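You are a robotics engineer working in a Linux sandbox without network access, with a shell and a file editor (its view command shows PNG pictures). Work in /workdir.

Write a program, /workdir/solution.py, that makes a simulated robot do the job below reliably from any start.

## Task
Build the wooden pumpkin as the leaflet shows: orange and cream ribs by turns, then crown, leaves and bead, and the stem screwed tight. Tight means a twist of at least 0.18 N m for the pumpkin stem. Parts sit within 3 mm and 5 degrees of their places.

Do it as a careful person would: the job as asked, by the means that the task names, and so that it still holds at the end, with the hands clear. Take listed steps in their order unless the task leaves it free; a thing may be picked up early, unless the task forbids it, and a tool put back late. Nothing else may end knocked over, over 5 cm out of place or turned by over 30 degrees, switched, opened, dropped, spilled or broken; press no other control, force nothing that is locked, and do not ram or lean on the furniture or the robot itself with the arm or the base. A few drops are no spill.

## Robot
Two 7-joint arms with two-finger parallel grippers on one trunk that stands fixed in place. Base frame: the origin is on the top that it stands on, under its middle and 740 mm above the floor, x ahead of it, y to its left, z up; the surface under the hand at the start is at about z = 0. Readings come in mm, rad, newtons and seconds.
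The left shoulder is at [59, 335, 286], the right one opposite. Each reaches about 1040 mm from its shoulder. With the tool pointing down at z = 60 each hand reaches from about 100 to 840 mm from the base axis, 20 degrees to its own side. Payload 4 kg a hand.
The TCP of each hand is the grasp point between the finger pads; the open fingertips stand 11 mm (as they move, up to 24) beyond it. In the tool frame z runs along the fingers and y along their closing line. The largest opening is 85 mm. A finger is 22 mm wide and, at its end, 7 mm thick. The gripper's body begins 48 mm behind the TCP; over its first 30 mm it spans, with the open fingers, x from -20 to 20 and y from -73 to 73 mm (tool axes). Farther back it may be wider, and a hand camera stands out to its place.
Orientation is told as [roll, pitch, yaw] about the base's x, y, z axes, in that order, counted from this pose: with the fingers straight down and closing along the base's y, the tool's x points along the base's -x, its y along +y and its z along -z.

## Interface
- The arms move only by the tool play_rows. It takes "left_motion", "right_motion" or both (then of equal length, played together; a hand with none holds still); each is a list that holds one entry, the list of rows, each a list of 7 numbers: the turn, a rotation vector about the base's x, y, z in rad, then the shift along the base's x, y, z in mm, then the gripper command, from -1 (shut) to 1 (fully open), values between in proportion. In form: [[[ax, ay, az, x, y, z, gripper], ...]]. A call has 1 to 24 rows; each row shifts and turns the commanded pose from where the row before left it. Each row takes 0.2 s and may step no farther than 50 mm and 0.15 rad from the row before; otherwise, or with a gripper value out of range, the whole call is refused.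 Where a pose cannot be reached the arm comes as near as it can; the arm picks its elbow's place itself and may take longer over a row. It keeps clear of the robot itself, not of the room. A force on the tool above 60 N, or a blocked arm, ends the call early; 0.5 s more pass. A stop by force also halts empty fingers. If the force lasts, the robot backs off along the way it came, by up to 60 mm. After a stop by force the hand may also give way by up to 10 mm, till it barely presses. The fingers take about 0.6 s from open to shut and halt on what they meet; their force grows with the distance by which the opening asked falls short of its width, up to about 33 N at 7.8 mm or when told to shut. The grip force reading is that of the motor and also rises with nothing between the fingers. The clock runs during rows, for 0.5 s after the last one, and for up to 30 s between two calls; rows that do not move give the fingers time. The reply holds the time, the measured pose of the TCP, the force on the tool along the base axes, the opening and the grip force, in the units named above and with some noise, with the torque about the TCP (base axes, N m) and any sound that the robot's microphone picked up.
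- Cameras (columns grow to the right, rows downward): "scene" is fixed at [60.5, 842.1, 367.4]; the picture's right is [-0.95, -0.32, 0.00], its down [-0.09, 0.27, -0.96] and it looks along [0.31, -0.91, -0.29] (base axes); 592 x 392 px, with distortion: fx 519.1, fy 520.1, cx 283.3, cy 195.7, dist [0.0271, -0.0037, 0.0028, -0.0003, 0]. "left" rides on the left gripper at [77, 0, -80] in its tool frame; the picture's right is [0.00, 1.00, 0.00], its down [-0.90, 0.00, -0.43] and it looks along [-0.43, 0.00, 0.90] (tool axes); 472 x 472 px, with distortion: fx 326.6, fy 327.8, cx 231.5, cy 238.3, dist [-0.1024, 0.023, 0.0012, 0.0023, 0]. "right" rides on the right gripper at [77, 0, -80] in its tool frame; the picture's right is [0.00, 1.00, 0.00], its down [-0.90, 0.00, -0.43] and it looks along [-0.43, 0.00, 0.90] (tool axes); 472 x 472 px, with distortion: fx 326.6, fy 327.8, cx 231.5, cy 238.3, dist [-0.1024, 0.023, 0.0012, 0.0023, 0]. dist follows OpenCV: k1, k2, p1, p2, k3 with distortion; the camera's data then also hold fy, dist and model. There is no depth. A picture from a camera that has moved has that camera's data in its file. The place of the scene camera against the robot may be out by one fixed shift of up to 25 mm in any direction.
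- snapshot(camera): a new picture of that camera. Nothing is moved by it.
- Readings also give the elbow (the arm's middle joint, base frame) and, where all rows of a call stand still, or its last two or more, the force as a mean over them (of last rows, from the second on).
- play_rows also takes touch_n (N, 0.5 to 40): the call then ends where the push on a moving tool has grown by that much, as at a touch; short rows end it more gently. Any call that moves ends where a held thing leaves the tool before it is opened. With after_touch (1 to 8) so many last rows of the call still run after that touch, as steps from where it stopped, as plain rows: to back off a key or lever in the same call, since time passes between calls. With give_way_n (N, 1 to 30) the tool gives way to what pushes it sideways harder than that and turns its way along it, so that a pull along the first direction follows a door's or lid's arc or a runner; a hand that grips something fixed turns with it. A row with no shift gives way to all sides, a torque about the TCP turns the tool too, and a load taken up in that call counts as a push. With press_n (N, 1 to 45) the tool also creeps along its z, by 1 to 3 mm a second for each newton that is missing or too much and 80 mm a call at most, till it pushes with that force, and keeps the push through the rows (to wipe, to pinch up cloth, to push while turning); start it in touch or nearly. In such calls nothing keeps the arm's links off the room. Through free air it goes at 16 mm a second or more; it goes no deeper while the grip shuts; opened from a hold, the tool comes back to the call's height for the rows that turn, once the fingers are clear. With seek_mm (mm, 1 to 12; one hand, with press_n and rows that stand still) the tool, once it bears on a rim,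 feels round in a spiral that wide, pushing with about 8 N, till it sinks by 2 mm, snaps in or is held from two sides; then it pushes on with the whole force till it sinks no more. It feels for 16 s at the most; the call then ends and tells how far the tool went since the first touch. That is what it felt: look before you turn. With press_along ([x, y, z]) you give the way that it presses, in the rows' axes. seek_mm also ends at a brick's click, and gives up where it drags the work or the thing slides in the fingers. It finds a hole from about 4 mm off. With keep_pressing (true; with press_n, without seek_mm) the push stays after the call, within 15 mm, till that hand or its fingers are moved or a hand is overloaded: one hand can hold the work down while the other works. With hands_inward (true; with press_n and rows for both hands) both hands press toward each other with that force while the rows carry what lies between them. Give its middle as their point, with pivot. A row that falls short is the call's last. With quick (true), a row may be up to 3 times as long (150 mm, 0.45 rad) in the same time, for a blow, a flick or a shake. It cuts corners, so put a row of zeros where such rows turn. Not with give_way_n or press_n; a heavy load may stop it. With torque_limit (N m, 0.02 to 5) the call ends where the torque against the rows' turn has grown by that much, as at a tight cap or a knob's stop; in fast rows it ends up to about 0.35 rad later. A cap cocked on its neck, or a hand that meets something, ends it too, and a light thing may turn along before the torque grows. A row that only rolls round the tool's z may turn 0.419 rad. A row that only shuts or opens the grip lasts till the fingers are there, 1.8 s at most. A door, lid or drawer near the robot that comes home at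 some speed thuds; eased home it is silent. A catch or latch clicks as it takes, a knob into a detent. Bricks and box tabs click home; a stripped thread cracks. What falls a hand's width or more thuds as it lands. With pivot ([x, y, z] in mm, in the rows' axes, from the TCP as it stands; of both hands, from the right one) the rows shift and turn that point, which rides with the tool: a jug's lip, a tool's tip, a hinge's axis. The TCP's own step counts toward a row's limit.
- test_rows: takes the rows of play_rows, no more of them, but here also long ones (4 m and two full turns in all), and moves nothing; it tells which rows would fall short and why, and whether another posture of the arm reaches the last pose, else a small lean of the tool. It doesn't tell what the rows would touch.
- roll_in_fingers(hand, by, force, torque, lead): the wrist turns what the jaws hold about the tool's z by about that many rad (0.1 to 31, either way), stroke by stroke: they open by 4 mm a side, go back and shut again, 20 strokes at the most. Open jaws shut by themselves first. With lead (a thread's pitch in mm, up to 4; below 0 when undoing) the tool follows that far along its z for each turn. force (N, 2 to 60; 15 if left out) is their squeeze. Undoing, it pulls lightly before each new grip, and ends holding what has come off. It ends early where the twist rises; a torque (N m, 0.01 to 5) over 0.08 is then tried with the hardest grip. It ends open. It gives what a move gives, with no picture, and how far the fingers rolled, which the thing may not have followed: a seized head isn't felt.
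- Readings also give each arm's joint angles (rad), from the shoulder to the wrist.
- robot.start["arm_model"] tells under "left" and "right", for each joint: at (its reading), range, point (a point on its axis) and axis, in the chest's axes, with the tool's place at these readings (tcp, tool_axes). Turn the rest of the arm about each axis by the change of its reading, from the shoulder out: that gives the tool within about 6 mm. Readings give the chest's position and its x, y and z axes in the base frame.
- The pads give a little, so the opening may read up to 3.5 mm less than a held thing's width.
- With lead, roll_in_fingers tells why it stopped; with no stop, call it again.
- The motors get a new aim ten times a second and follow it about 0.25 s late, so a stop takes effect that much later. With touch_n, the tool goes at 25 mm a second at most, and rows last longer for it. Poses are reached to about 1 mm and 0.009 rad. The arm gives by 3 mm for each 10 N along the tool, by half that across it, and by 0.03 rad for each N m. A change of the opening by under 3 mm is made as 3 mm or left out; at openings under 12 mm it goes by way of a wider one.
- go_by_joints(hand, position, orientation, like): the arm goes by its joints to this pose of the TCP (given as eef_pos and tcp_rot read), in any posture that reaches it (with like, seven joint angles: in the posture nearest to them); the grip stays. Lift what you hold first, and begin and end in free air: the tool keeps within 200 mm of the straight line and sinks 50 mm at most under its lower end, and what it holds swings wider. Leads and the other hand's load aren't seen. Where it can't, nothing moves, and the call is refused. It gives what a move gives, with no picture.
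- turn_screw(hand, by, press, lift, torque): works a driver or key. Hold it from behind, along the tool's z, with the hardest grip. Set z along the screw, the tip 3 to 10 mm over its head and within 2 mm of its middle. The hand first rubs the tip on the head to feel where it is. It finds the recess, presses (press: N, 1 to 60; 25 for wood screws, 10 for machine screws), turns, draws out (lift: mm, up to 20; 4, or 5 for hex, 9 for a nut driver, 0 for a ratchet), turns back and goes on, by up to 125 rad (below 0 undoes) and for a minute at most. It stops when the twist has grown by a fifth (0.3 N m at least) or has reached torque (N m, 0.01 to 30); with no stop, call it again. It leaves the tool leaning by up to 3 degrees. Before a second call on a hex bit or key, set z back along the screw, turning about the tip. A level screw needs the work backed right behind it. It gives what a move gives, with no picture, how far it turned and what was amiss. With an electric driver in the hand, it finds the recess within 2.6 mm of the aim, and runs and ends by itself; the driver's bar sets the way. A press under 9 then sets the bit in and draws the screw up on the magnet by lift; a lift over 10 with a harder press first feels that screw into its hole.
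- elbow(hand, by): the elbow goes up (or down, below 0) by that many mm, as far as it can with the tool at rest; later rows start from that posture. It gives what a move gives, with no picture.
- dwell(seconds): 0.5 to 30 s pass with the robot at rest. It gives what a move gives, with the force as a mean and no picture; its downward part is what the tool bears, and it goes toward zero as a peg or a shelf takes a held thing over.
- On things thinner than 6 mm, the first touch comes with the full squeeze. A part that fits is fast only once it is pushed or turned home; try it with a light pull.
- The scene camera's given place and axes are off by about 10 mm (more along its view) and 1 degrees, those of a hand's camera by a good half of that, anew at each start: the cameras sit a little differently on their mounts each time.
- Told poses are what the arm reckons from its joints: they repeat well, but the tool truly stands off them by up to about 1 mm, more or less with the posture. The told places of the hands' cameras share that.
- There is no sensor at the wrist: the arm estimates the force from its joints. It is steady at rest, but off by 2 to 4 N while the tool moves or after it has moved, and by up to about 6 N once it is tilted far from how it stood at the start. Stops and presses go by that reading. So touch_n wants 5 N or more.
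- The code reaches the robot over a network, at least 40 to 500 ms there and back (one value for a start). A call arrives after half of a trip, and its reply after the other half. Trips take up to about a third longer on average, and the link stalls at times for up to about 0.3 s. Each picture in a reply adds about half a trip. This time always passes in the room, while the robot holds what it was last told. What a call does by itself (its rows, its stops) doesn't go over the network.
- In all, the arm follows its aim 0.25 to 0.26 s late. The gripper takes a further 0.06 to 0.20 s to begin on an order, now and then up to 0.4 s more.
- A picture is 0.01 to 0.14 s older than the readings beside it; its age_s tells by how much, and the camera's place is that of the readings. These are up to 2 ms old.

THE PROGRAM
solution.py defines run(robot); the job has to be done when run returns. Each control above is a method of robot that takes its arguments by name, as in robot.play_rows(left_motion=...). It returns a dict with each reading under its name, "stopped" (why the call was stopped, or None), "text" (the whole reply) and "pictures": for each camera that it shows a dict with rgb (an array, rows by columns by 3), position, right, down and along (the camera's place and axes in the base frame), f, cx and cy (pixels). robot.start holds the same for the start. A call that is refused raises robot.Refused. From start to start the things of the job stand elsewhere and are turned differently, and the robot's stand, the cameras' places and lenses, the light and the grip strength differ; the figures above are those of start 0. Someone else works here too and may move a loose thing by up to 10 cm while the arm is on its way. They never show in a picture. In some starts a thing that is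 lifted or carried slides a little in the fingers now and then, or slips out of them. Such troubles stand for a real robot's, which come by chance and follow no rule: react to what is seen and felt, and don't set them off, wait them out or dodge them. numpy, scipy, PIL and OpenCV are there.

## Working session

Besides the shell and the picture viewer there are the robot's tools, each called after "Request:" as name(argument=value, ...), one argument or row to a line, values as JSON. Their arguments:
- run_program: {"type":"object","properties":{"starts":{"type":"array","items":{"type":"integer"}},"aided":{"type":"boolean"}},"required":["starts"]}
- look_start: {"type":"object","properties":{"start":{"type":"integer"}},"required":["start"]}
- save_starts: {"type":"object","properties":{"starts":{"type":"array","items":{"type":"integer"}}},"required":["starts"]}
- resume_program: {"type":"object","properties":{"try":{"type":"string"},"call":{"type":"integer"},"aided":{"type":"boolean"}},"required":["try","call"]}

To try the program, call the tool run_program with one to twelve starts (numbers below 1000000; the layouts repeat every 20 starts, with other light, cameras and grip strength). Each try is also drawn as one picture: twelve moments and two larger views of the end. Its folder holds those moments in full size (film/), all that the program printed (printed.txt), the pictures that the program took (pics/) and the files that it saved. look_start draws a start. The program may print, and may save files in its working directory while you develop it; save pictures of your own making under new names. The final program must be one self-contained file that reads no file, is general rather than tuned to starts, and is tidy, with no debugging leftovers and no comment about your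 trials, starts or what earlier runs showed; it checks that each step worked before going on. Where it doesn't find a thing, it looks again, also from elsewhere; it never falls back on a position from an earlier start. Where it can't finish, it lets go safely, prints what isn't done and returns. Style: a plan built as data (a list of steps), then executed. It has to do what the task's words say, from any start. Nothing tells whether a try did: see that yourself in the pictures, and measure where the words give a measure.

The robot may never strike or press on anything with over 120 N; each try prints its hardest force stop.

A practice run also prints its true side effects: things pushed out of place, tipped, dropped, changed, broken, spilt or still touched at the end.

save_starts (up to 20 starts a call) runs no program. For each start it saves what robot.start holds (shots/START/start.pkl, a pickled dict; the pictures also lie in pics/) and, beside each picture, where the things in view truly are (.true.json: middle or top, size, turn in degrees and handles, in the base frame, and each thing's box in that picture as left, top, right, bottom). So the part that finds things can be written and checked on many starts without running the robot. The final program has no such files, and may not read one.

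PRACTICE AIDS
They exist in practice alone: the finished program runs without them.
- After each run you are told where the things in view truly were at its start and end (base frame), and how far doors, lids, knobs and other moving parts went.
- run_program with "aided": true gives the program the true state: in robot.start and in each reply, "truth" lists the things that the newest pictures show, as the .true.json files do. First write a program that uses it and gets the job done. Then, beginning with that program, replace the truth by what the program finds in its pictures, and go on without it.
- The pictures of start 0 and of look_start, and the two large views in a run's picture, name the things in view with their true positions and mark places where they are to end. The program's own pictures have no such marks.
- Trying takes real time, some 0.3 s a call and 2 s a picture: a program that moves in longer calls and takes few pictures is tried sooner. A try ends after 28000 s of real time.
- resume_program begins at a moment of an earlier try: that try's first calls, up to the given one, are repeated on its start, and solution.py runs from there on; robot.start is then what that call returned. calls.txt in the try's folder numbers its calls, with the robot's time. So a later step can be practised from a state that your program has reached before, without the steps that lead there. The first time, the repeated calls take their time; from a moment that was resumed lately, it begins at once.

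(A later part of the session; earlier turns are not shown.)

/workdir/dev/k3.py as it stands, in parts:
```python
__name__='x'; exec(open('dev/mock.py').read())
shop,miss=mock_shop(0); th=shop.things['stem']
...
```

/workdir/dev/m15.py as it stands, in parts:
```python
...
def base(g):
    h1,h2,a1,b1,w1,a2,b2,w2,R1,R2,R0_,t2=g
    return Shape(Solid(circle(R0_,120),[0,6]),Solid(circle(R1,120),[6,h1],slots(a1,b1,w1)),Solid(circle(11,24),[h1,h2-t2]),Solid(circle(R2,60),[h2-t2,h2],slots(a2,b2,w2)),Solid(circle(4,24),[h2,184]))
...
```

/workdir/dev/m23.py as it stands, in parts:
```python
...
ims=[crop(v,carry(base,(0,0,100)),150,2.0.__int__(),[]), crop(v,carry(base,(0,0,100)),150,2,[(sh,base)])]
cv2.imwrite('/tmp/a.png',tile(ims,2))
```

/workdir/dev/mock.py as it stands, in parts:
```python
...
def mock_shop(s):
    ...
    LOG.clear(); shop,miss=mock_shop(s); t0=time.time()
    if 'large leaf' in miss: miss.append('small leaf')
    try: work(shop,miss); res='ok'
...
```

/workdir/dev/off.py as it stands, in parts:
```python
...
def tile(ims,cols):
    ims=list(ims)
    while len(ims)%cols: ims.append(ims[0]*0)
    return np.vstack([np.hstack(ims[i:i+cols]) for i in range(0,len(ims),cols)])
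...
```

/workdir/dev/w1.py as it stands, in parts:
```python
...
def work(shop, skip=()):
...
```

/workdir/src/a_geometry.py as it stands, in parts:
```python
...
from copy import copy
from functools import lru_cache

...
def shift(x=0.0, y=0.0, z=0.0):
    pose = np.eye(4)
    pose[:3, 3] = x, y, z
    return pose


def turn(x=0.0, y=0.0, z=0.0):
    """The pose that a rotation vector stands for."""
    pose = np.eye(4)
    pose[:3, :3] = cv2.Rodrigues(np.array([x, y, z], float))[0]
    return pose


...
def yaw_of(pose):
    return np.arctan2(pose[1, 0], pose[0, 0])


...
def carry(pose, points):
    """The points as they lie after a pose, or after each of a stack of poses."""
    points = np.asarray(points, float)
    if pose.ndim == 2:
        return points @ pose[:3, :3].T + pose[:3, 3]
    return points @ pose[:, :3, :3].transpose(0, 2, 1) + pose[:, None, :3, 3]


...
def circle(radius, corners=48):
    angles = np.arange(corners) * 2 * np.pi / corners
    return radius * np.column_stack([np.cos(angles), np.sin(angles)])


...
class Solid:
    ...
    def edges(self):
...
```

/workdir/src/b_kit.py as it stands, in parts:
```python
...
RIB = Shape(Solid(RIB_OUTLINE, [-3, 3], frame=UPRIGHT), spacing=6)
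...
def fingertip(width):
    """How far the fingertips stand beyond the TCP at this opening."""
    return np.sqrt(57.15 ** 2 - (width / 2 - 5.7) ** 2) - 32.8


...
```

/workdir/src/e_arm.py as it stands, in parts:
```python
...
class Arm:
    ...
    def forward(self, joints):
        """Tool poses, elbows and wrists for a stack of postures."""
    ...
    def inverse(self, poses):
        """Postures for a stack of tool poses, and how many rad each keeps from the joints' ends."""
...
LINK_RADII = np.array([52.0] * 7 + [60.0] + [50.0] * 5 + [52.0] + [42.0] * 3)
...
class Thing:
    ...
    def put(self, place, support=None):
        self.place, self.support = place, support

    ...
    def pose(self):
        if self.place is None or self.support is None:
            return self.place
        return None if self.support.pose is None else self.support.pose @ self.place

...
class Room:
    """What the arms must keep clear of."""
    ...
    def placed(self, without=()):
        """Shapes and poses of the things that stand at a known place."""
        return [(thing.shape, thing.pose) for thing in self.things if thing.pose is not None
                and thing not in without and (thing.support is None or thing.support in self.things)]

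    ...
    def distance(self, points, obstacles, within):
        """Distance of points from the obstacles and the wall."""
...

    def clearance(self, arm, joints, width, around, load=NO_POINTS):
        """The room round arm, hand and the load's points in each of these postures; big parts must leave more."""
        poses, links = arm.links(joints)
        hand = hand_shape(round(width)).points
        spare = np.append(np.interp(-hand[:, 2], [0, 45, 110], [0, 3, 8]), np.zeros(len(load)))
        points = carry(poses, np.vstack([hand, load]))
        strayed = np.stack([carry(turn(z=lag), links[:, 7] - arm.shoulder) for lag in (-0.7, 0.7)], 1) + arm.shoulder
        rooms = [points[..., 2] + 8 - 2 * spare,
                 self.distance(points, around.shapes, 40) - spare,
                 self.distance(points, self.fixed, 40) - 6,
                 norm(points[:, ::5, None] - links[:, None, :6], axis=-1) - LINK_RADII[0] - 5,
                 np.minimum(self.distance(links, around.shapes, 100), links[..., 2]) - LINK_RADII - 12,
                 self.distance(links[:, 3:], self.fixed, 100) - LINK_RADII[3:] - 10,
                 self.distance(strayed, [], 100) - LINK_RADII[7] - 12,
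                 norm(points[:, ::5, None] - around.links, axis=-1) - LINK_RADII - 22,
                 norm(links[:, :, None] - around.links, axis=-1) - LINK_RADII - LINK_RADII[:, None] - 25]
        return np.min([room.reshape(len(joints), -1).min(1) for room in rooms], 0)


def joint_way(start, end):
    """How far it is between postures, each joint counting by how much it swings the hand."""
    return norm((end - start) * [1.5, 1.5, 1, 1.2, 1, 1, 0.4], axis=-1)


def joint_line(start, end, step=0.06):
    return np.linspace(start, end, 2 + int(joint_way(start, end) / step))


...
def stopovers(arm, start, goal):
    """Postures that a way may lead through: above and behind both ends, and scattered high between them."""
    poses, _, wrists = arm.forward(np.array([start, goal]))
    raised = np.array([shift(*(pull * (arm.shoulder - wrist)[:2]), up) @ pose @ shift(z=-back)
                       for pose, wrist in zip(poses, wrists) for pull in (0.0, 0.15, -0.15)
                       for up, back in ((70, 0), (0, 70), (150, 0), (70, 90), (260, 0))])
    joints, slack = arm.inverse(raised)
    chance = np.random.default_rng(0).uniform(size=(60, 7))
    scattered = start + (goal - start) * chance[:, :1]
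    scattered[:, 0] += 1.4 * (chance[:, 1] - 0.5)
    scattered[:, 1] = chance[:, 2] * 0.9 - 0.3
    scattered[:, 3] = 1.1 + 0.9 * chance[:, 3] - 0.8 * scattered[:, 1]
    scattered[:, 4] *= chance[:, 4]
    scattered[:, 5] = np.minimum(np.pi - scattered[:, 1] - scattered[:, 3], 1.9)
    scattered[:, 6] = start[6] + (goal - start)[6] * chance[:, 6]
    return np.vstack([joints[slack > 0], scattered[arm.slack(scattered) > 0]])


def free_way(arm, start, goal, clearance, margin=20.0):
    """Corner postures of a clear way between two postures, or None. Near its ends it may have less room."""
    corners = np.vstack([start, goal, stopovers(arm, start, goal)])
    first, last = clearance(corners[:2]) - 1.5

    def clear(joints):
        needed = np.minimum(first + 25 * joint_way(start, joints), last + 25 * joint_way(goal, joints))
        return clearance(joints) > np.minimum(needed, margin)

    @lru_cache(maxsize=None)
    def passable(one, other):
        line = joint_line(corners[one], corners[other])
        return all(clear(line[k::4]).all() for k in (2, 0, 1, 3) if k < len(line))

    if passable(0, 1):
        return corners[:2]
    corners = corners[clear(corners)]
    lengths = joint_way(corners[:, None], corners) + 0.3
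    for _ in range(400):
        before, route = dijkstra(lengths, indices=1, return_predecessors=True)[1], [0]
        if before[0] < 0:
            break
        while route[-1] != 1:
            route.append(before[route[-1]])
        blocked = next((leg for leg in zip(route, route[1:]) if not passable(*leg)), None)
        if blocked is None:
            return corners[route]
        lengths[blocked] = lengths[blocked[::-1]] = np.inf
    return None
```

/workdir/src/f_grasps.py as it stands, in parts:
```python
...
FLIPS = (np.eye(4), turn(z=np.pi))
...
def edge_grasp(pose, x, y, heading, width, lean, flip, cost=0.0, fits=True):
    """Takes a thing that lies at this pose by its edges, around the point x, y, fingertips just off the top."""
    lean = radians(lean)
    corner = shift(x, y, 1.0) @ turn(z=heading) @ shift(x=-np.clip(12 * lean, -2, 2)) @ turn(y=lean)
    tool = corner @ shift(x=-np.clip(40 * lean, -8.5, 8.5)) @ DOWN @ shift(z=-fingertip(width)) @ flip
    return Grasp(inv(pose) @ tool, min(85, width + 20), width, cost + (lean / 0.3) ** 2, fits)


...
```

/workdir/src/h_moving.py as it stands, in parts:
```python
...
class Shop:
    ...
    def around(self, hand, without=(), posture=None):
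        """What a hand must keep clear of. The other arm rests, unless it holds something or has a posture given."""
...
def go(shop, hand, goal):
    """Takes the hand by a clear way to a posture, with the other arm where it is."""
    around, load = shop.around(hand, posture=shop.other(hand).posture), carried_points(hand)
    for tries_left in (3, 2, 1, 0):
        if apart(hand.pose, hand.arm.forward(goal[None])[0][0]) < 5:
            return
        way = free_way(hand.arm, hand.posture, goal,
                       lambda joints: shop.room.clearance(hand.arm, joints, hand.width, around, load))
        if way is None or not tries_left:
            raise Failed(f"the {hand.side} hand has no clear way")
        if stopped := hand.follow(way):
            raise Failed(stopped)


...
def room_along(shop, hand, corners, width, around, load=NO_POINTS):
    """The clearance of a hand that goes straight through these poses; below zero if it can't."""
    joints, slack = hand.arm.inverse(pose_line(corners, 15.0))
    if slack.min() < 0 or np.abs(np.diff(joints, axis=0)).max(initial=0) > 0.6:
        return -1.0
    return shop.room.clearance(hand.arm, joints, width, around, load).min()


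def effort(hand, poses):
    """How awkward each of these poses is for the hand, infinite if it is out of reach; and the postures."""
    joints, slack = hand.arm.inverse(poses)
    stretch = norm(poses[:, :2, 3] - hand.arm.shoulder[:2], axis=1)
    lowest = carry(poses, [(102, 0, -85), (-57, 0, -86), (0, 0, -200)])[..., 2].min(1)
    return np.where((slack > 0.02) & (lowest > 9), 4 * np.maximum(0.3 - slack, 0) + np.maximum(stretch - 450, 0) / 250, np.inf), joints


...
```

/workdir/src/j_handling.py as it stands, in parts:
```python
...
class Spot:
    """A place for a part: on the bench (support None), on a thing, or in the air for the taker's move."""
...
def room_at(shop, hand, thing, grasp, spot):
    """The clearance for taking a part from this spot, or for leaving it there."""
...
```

```bash
cd /workdir; export OMP_NUM_THREADS=1 OPENBLAS_NUM_THREADS=1; cat > dev/k4.py <<'EOF'
__name__='x'; exec(open('dev/mock.py').read())
import re,textwrap
src=open('src/e_arm.py').read(); body=src[src.index('    def clearance'):src.index('def joint_way')]
exec(textwrap.dedent(body).replace('return np.min([room','global WHY; WHY=np.array([room.min() for room in rooms]).round(); return np.min([room')); Room.clearance=clearance
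_fw=free_way
def free_way(arm,a,b,c,*k):
    w=_fw(arm,a,b,c,*k)
    if w is None:
        for j in (a,b): c(j[None]); print('  end',j,arm.forward(j[None])[0][0][:3,3],WHY)
        c(joint_line(a,b)); print('  line',WHY)
    return w
_nm=next_move
def next_move(shop,thing,goals):
    try: return _nm(shop,thing,goals)
    except Failed:
        print('  at',thing.middle,'base',shop.base.middle)
        for nm,spots in (('start',[Spot(thing.place,thing.support)]),('goal',goals)):
            for h in shop.hands:
                best=[]
                for sp in spots[:5]:
                    for g in thing.grasps:
                        if not g.fits: continue
                        global WHY; WHY=None; r=room_at(shop,h,thing,g,sp); best.append((r if WHY is not None and r!=-1 else -999,str(WHY),round(g.cost,1)))
                best.sort(reverse=True); print('  ',nm,h.side,np.degrees(yaw_of(spots[0].pose)).round(),best[:2],sum(b[0]>1 for b in best))
        raise
for s in map(int,sys.argv[1:]):
    shop,miss=mock_shop(s); print('==',s)
    if 'large leaf' in miss: miss.append('small leaf')
    try: work(shop,miss)
    except Failed as e: print(e)
EOF
(timeout 300 python dev/k4.py 4 5 6 8 9 > /tmp/m0.txt 2>&1 & timeout 300 python dev/k4.py 10 12 15 17 > /tmp/m1.txt 2>&1; wait); echo table things fixed ownarm links linksfixed elbow-wall hand-other links-other; cat /tmp/m0.txt /tmp/m1.txt | sed 's/np.float64//g; s/  */ /g'
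```

```text
table things fixed ownarm links linksfixed elbow-wall hand-other links-other
== 4
 at [ 166. -233.74 69.65] base [183. 16. 92.]
 start left 90.0 [((21.59426774621551), '[ 58. 36. 43. 286. 266. 40. 412. 58. 73.]', 0.2), ((20.79455067697145), '[ 58. 34. 43. 293. 269. 56. 432. 76. 104.]', 1.0)] 6
 start right 90.0 [((21.609365427730673), '[ 58. 36. 35. 46. 274. 46. 587. 387. 345.]', 1.8), ((21.561988667568816), '[ 58. 36. 43. 77. 274. 46. 587. 347. 345.]', 0.2)] 6
 goal left -163.0 [((-4.1312530615626155), '[ 67. 27. -4. 197. 271. 12. 516. 181. 147.]', 2.5), ((-4.131253061562628), '[ 67. 27. -4. 209. 272. 40. 485. 193. 233.]', 1.0)] 0
 goal right -163.0 [((-4.130326927686058), '[ 67. 27. -4. 214. 271. 42. 459. 211. 200.]', 2.5), ((-4.131043120484741), '[ 67. 27. -4. 183. 273. 62. 543. 228. 209.]', 0.2)] 0
no hand has a way to move the cream rib 5
== 5
 at [101.97 38.2 4. ] base [318. 281. 92.]
 start left 98.0 [((-9.117772118523638), '[ 11. -9. -0. 240. 84. 41. 308. 126. 53.]', (7.4)), ((-9.487978529965744), '[ 11. -7. -9. 240. 92. 9. 329. 104. -9.]', (7.4))] 0
 start right 98.0 [((-1.4959570534023925), '[ 13. 1. -1. 260. 57. 61. 381. 93. 22.]', (1.4)), ((-11.094448854561705), '[ 13. -11. -10. 252. 51. 77. 372. 106. 55.]', (3.4))] 0
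 goal left 143.0 [((18.738823450498796), '[234. 42. 107. 104. 160. 98. 578. 521. 476.]', (0.3)), ((18.69265355871488), '[234. 42. 140. 139. 160. 98. 578. 523. 476.]', (0.3))] 49
 goal right 143.0 [((18.77234981020471), '[234. 42. 107. 312. 160. 54. 275. 93. 157.]', (0.3)), ((18.65912789037133), '[234. 42. 140. 296. 160. 54. 275. 128. 157.]', (0.3))] 26
no hand has a way to move the small leaf
== 6
 end [-0. -0.1 -0. 1.56 -0. 1.68 1.57] [330.12 330.08 430. ] [396. 25. 27. 168. 18. 20. -9. 525. 479.]
 end [-1.32 0.48 0. 1.54 0. 1.12 -1.32] [ 177.01 -133.99 213.3 ] [179. 39. 42. 275. 50. 44. 132. 100. 89.]
 line [179. 25. 27. 168. 15. 17. -9. 100. 89.]
the left hand has no clear way
== 8
 end [1.17 0.39 0. 1.87 0.1 0.73 2.67] [215.98 94.9 172.11] [ 48. 26. 73. 238. 270. 44. 497. 170. 188.]
 end [1.31 0.87 0. 0.94 0.18 1.36 1.43] [166.16 284.42 181.81] [ 57. 22. 19. 309. 141. 49. 376. 10. 33.]
 line [ 48. -3. 19. 238. 141. 40. 376. 10. 33.]
the right hand has no clear way
== 9
 at [342. 532.74 69.65] base [217. 350. 92.]
 start left -90.0 [((14.898299173508416), '[ 58. 33. 177. 175. 112. 92. 560. 636. 494.]', 2.2), ((14.737924125936434), '[ 58. 36. 177. 178. 112. 92. 560. 669. 494.]', 3.8)] 14
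 start right -90.0 [((14.727735101824209), '[ 58. 32. 174. 392. 88. 43. 297. 177. 146.]', 4.0), ((14.727099381350481), '[ 58. 35. 174. 400. 88. 43. 297. 177. 146.]', 5.5)] 2
 goal left 138.0 [((3.3345638020833324), '[ 67. 34. 3. 17. 274. 48. 659. 533. 473.]', 2.5), (-999, 'None', 5.5)] 1
 goal right 138.0 [((6.446630149495771), '[ 67. 33. 6. 321. 55. 49. 334. 31. 36.]', 2.5), ((6.410035124939466), '[ 67. 33. 6. 340. 55. 49. 334. 10. 36.]', 1.0)] 2
no hand has a way to move the orange rib 4
== 10
 at [78.19 61.95 4. ] base [377. 270. 92.]
 start left -15.0 [((-12.746666666666666), '[ 13. -12. -13. 152. 54. 38. 449. 274. 258.]', (1.4)), ((-13.680054117323447), '[ 12. -14. 1. 162. 36. 40. 433. 273. 241.]', (3.0))] 0
 start right -15.0 [((-12.746666666666666), '[ 13. -12. -13. 242. 54. 41. 158. 157. 188.]', (1.4)), ((-13.682531264999621), '[ 12. -14. 0. 236. 36. 38. 114. 181. 225.]', (3.0))] 0
 goal left 108.0 [((18.141201984781027), '[234. 42. 267. 172. 208. 130. 631. 461. 394.]', (0.3)), ((18.09292791207003), '[234. 42. 267. 189. 208. 130. 631. 431. 394.]', (0.3))] 72
 goal right 108.0 [((18.14463395136314), '[234. 42. 267. 319. 208. 54. 77. 182. 199.]', (0.3)), ((18.08948743501607), '[234. 42. 267. 277. 208. 54. 77. 181. 199.]', (0.3))] 32
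no hand has a way to move the small leaf
== 12
 end [-0.71 0.43 0. 1.78 0. 0.93 0.86] [383.96 52.07 172.3 ] [ 48. 26. 241. 262. 72. 81. 464. 337. 365.]
 end [-1.11 1.07 0. 0.49 -0. 1.58 -0.13] [ 364.14 -281.92 182. ] [ 57. 25. 269. 315. 111. 49. 299. 197. 168.]
 line [ 48. -3. 241. 262. 70. 40. 299. 197. 168.]
the left hand has no clear way
== 15
 end [-0.26 -0.1 -0. 1.56 0. 1.68 1.57] [320.82 260.06 430. ] [396. 92. 94. 154. 95. 97. 215. 453. 473.]
 end [-1.76 0.79 0. 1.42 0.17 1.24 0.41] [ 25.26 -129.44 100.15] [ 69. 39. 34. 276. 234. 22. 303. 66. 16.]
 line [ 69. -1. 17. 154. 95. 22. 156. 17. -18.]
the left hand has no clear way
== 17
 at [85. 69. 7.] base [400. 213. 92.]
 start left -90.0 [((-7.226666666666667), '[ 12. 4. -7. 149. 84. 26. 466. 278. 255.]', (0.3)), ((-8.42920407717558), '[ 12. -8. -8. 179. 81. 38. 455. 218. 212.]', (0.3))] 0
 start right -90.0 [((-5.40977019144895), '[ 11. -5. -2. 247. 73. 40. 227. 148. 121.]', (0.0)), ((-5.409770191449035), '[ 11. -5. -2. 226. 73. 40. 227. 150. 121.]', (0.0))] 0
 goal left 128.0 [((10.764608732553995), '[234. 42. 287. 221. 170. 132. 569. 415. 368.]', (0.3)), ((10.764608732553853), '[234. 42. 271. 223. 197. 135. 614. 439. 415.]', (0.3))] 1184
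 goal right 128.0 [((10.742036550444851), '[234. 42. 259. 278. 175. 45. 85. 222. 239.]', (0.3)), ((10.742036550444737), '[234. 42. 259. 278. 175. 45. 85. 222. 239.]', (0.3))] 679
no hand has a way to move the bead
```

```bash
cd /workdir; python - <<'EOF'
p='/workdir/src/h_moving.py'; s=open(p).read()
s=s.replace("np.maximum(stretch - 450, 0) / 250","(np.maximum(stretch - 400, 0) / 200) ** 2")
s=s.replace('''        way = free_way(hand.arm, hand.posture, goal,
                       lambda joints: shop.room.clearance(hand.arm, joints, hand.width, around, load))
''','''        ways = (free_way(hand.arm, hand.posture, goal, clearance, margin) for margin in (20, 11, 5))
        way = next((way for way in ways if way is not None), None)
''').replace('''    for tries_left in (3''','''    clearance = partial(shop.room.clearance, hand.arm, width=hand.width, around=around, load=load)
    for tries_left in (3''')
open(p,'w').write(s)
p='/workdir/src/a_geometry.py'; s=open(p).read()
s=s.replace("import lru_cache","import lru_cache, partial")
open(p,'w').write(s)
p='/workdir/src/e_arm.py'; s=open(p).read()
s=s.replace("clearance, margin=20.0)","clearance, margin)")
s=s.replace('''    joints, slack = arm.inverse(raised)
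''','''    beside = np.array([shift(*way, 35) @ pose for pose in poses for way in circle(55, 6)])
    joints, slack = arm.inverse(np.vstack([raised, beside]))
''').replace("above and behind both ends","above, behind and beside both ends")
s=s.replace("self.distance(strayed, [], 100) - LINK_RADII[7] - 12,","self.distance(strayed, [], 100) - LINK_RADII[7],")
open(p,'w').write(s)
EOF
cat > dev/k5.py <<'EOF'
__name__='x'; exec(open('dev/mock.py').read())
ims=[]
for s in (5,10,17,19):
    shop,miss=mock_shop(s); im=np.full((500,500,3),255,np.uint8)
    px=lambda p:np.round(np.c_[250-p[:,1]*1.2,350-p[:,0]*1.2]).astype(int)
    for sh,P in shop.room.placed()+shop.room.fixed:
        p=carry(P,sh.edges.point); p=p[p[:,2]<400]
        for u,z in zip(px(p),p[:,2]): cv2.circle(im,tuple(u),1,(int(min(255,z*1.8)),0,int(max(0,200-z*2))),-1)
    cv2.putText(im,str(s),(10,30),0,1,(0,0,0)); ims.append(im)
cv2.imwrite('/tmp/a.png',tile(ims,4))
EOF
python dev/k5.py
```

```text
(no output)
```

View /tmp/a.png

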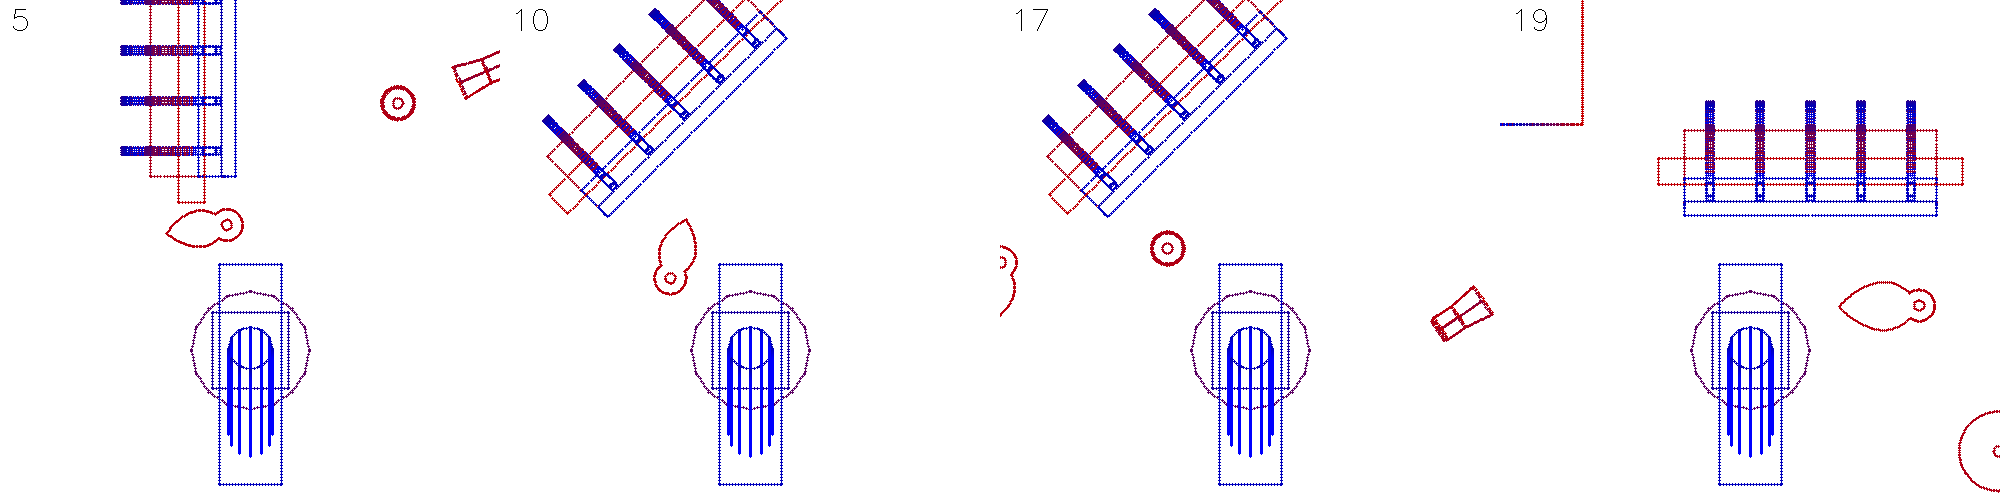

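```bash
cd /workdir; export OMP_NUM_THREADS=1 OPENBLAS_NUM_THREADS=1; cat > dev/k6.py <<'EOF'
__name__='x'; exec(open('dev/mock.py').read())
def tilt(g,a,w):
    a=radians(a); tip=shift(z=fingertip(g.width))
    return g._replace(pose=shift(z=abs(np.sin(a))*(w/2+7))@g.pose@tip@turn(x=a)@inv(tip))
for s,name in ((5,'small leaf'),(10,'small leaf'),(14,'small leaf'),(17,'bead')):
    shop,miss=mock_shop(s); th=shop.things[name]
    for r in shop.things.values():
        if r.shape is RIB: r.put(None)
    if len(sys.argv)>1:
        for r in shop.things.values():
            if r.shape is RIB: pass
    if name=='bead': holds=[(0,h,28) for h in range(0,360,10)]
    else: holds=[(20.7,h+f,30) for h in (0,12,-12) for f in (0,180)]+[(-3*np.cos(radians(h)),h+f,27) for h in (0,15,-15,30,-30) for f in (0,180)]+[(18.7,90,63.5),(18.7,270,63.5)]
    res=[]
    for x,h,w in holds:
        for lean in (0,8,-8,16,-16,24,-24,32,-32,40,-40,50,-50):
            for side in (0,8,-8) if name!='bead' else (0,12,-12):
                g=tilt(edge_grasp(np.eye(4),x,0,radians(h),w,lean,FLIPS[0]),side,w); g=g._replace(opening=w+14)
                for hand in shop.hands:
                    if np.isfinite(effort(hand,(th.pose@g.pose)[None])[0][0]) and room_along(shop,hand,[th.pose@g.pose],g.opening,shop.around(hand,[th]))>-3:
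                        res.append((round(float(room_at(shop,hand,th,g,Spot(th.place))),1),hand.side[0],round(float(x)),h,lean,side))
    res.sort(reverse=True); print(s,name,th.middle,'any',res[:5],'\n   upright',[r for r in res if r[-1]==0][:5],flush=True)
EOF
timeout 500 python dev/k6.py
```

```text
5 small leaf [101.97  38.2    4.  ] any [(0.1, 'r', 21, 180, -24, 8), (0.1, 'r', 21, 0, 24, -8), (-0.3, 'r', 21, 168, -32, 8), (-1.2, 'r', 19, 90, -8, -8), (-1.7, 'r', 21, 168, -24, 0)] 
   upright [(-1.7, 'r', 21, 168, -24, 0), (-4.6, 'r', 21, 180, -24, 0), (-32.3, 'r', 21, 168, -32, 0), (-38.7, 'r', 21, 192, -32, 0), (-50.4, 'r', 21, 180, -32, 0)]
10 small leaf [78.19 61.95  4.  ] any [(2.1, 'r', 19, 270, -8, -8)] 
   upright []
14 small leaf [ 198.18 -288.91    4.  ] any [(10.9, 'r', 19, 90, -40, -8), (10.8, 'r', 19, 90, -32, -8), (9.5, 'r', 19, 90, -40, 0), (8.7, 'l', -3, 180, 0, 8), (7.9, 'l', -3, 180, -8, 8)] 
   upright [(9.5, 'r', 19, 90, -40, 0), (-1.0, 'l', 19, 90, -16, 0)]
17 bead [85. 69.  7.] any [(5.4, 'r', 0, 340, -8, -12), (3.8, 'r', 0, 330, -8, -12), (2.1, 'r', 0, 330, 0, -12), (1.4, 'r', 0, 310, 8, -12), (1.2, 'r', 0, 300, 8, -12)] 
   upright []
```

```bash
cd /workdir; ls; wc -l src/*.py dev/*.py
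```

```text
dev
mont.py
pics
runs
shots
solution.py
src
start0
tab.py
   216 src/a_geometry.py
    86 src/b_kit.py
   147 src/c_vision.py
   209 src/e_arm.py
    64 src/f_grasps.py
    89 src/g_hand.py
   143 src/h_moving.py
   135 src/i_watching.py
   139 src/j_handling.py
   170 src/k_fitting.py
     3 dev/_state.py
    17 dev/e1.py
    20 dev/e10.py
    51 dev/e11.py
    28 dev/e2.py
    25 dev/e3.py
    31 dev/e4.py
    23 dev/e5.py
    22 dev/e6.py
    25 dev/e7.py
    31 dev/e8.py
    18 dev/e9.py
    21 dev/geo.py
    11 dev/k1.py
    25 dev/k2.py
     5 dev/k3.py
    30 dev/k4.py
    10 dev/k5.py
    22 dev/k6.py
    21 dev/layouts.py
    43 dev/lib0.py
    14 dev/m1.py
    15 dev/m10.py
     8 dev/m11.py
    29 dev/m12.py
    16 dev/m13.py
    21 dev/m14.py
    43 dev/m15.py
    15 dev/m16.py
    43 dev/m17.py
    32 dev/m18.py
    30 dev/m2.py
    13 dev/m20.py
    24 dev/m21.py
     9 dev/m22.py
     9 dev/m23.py
    19 dev/m3.py
     8 dev/m4.py
     8 dev/m5.py
    37 dev/m6.py
    21 dev/m7.py
    43 dev/m8.py
     8 dev/m9.py
    40 dev/mock.py
     9 dev/mont.py
    31 dev/off.py
    47 dev/spy.py
     8 dev/state.py
    46 dev/stub.py
    52 dev/w1.py
  2578 total
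```

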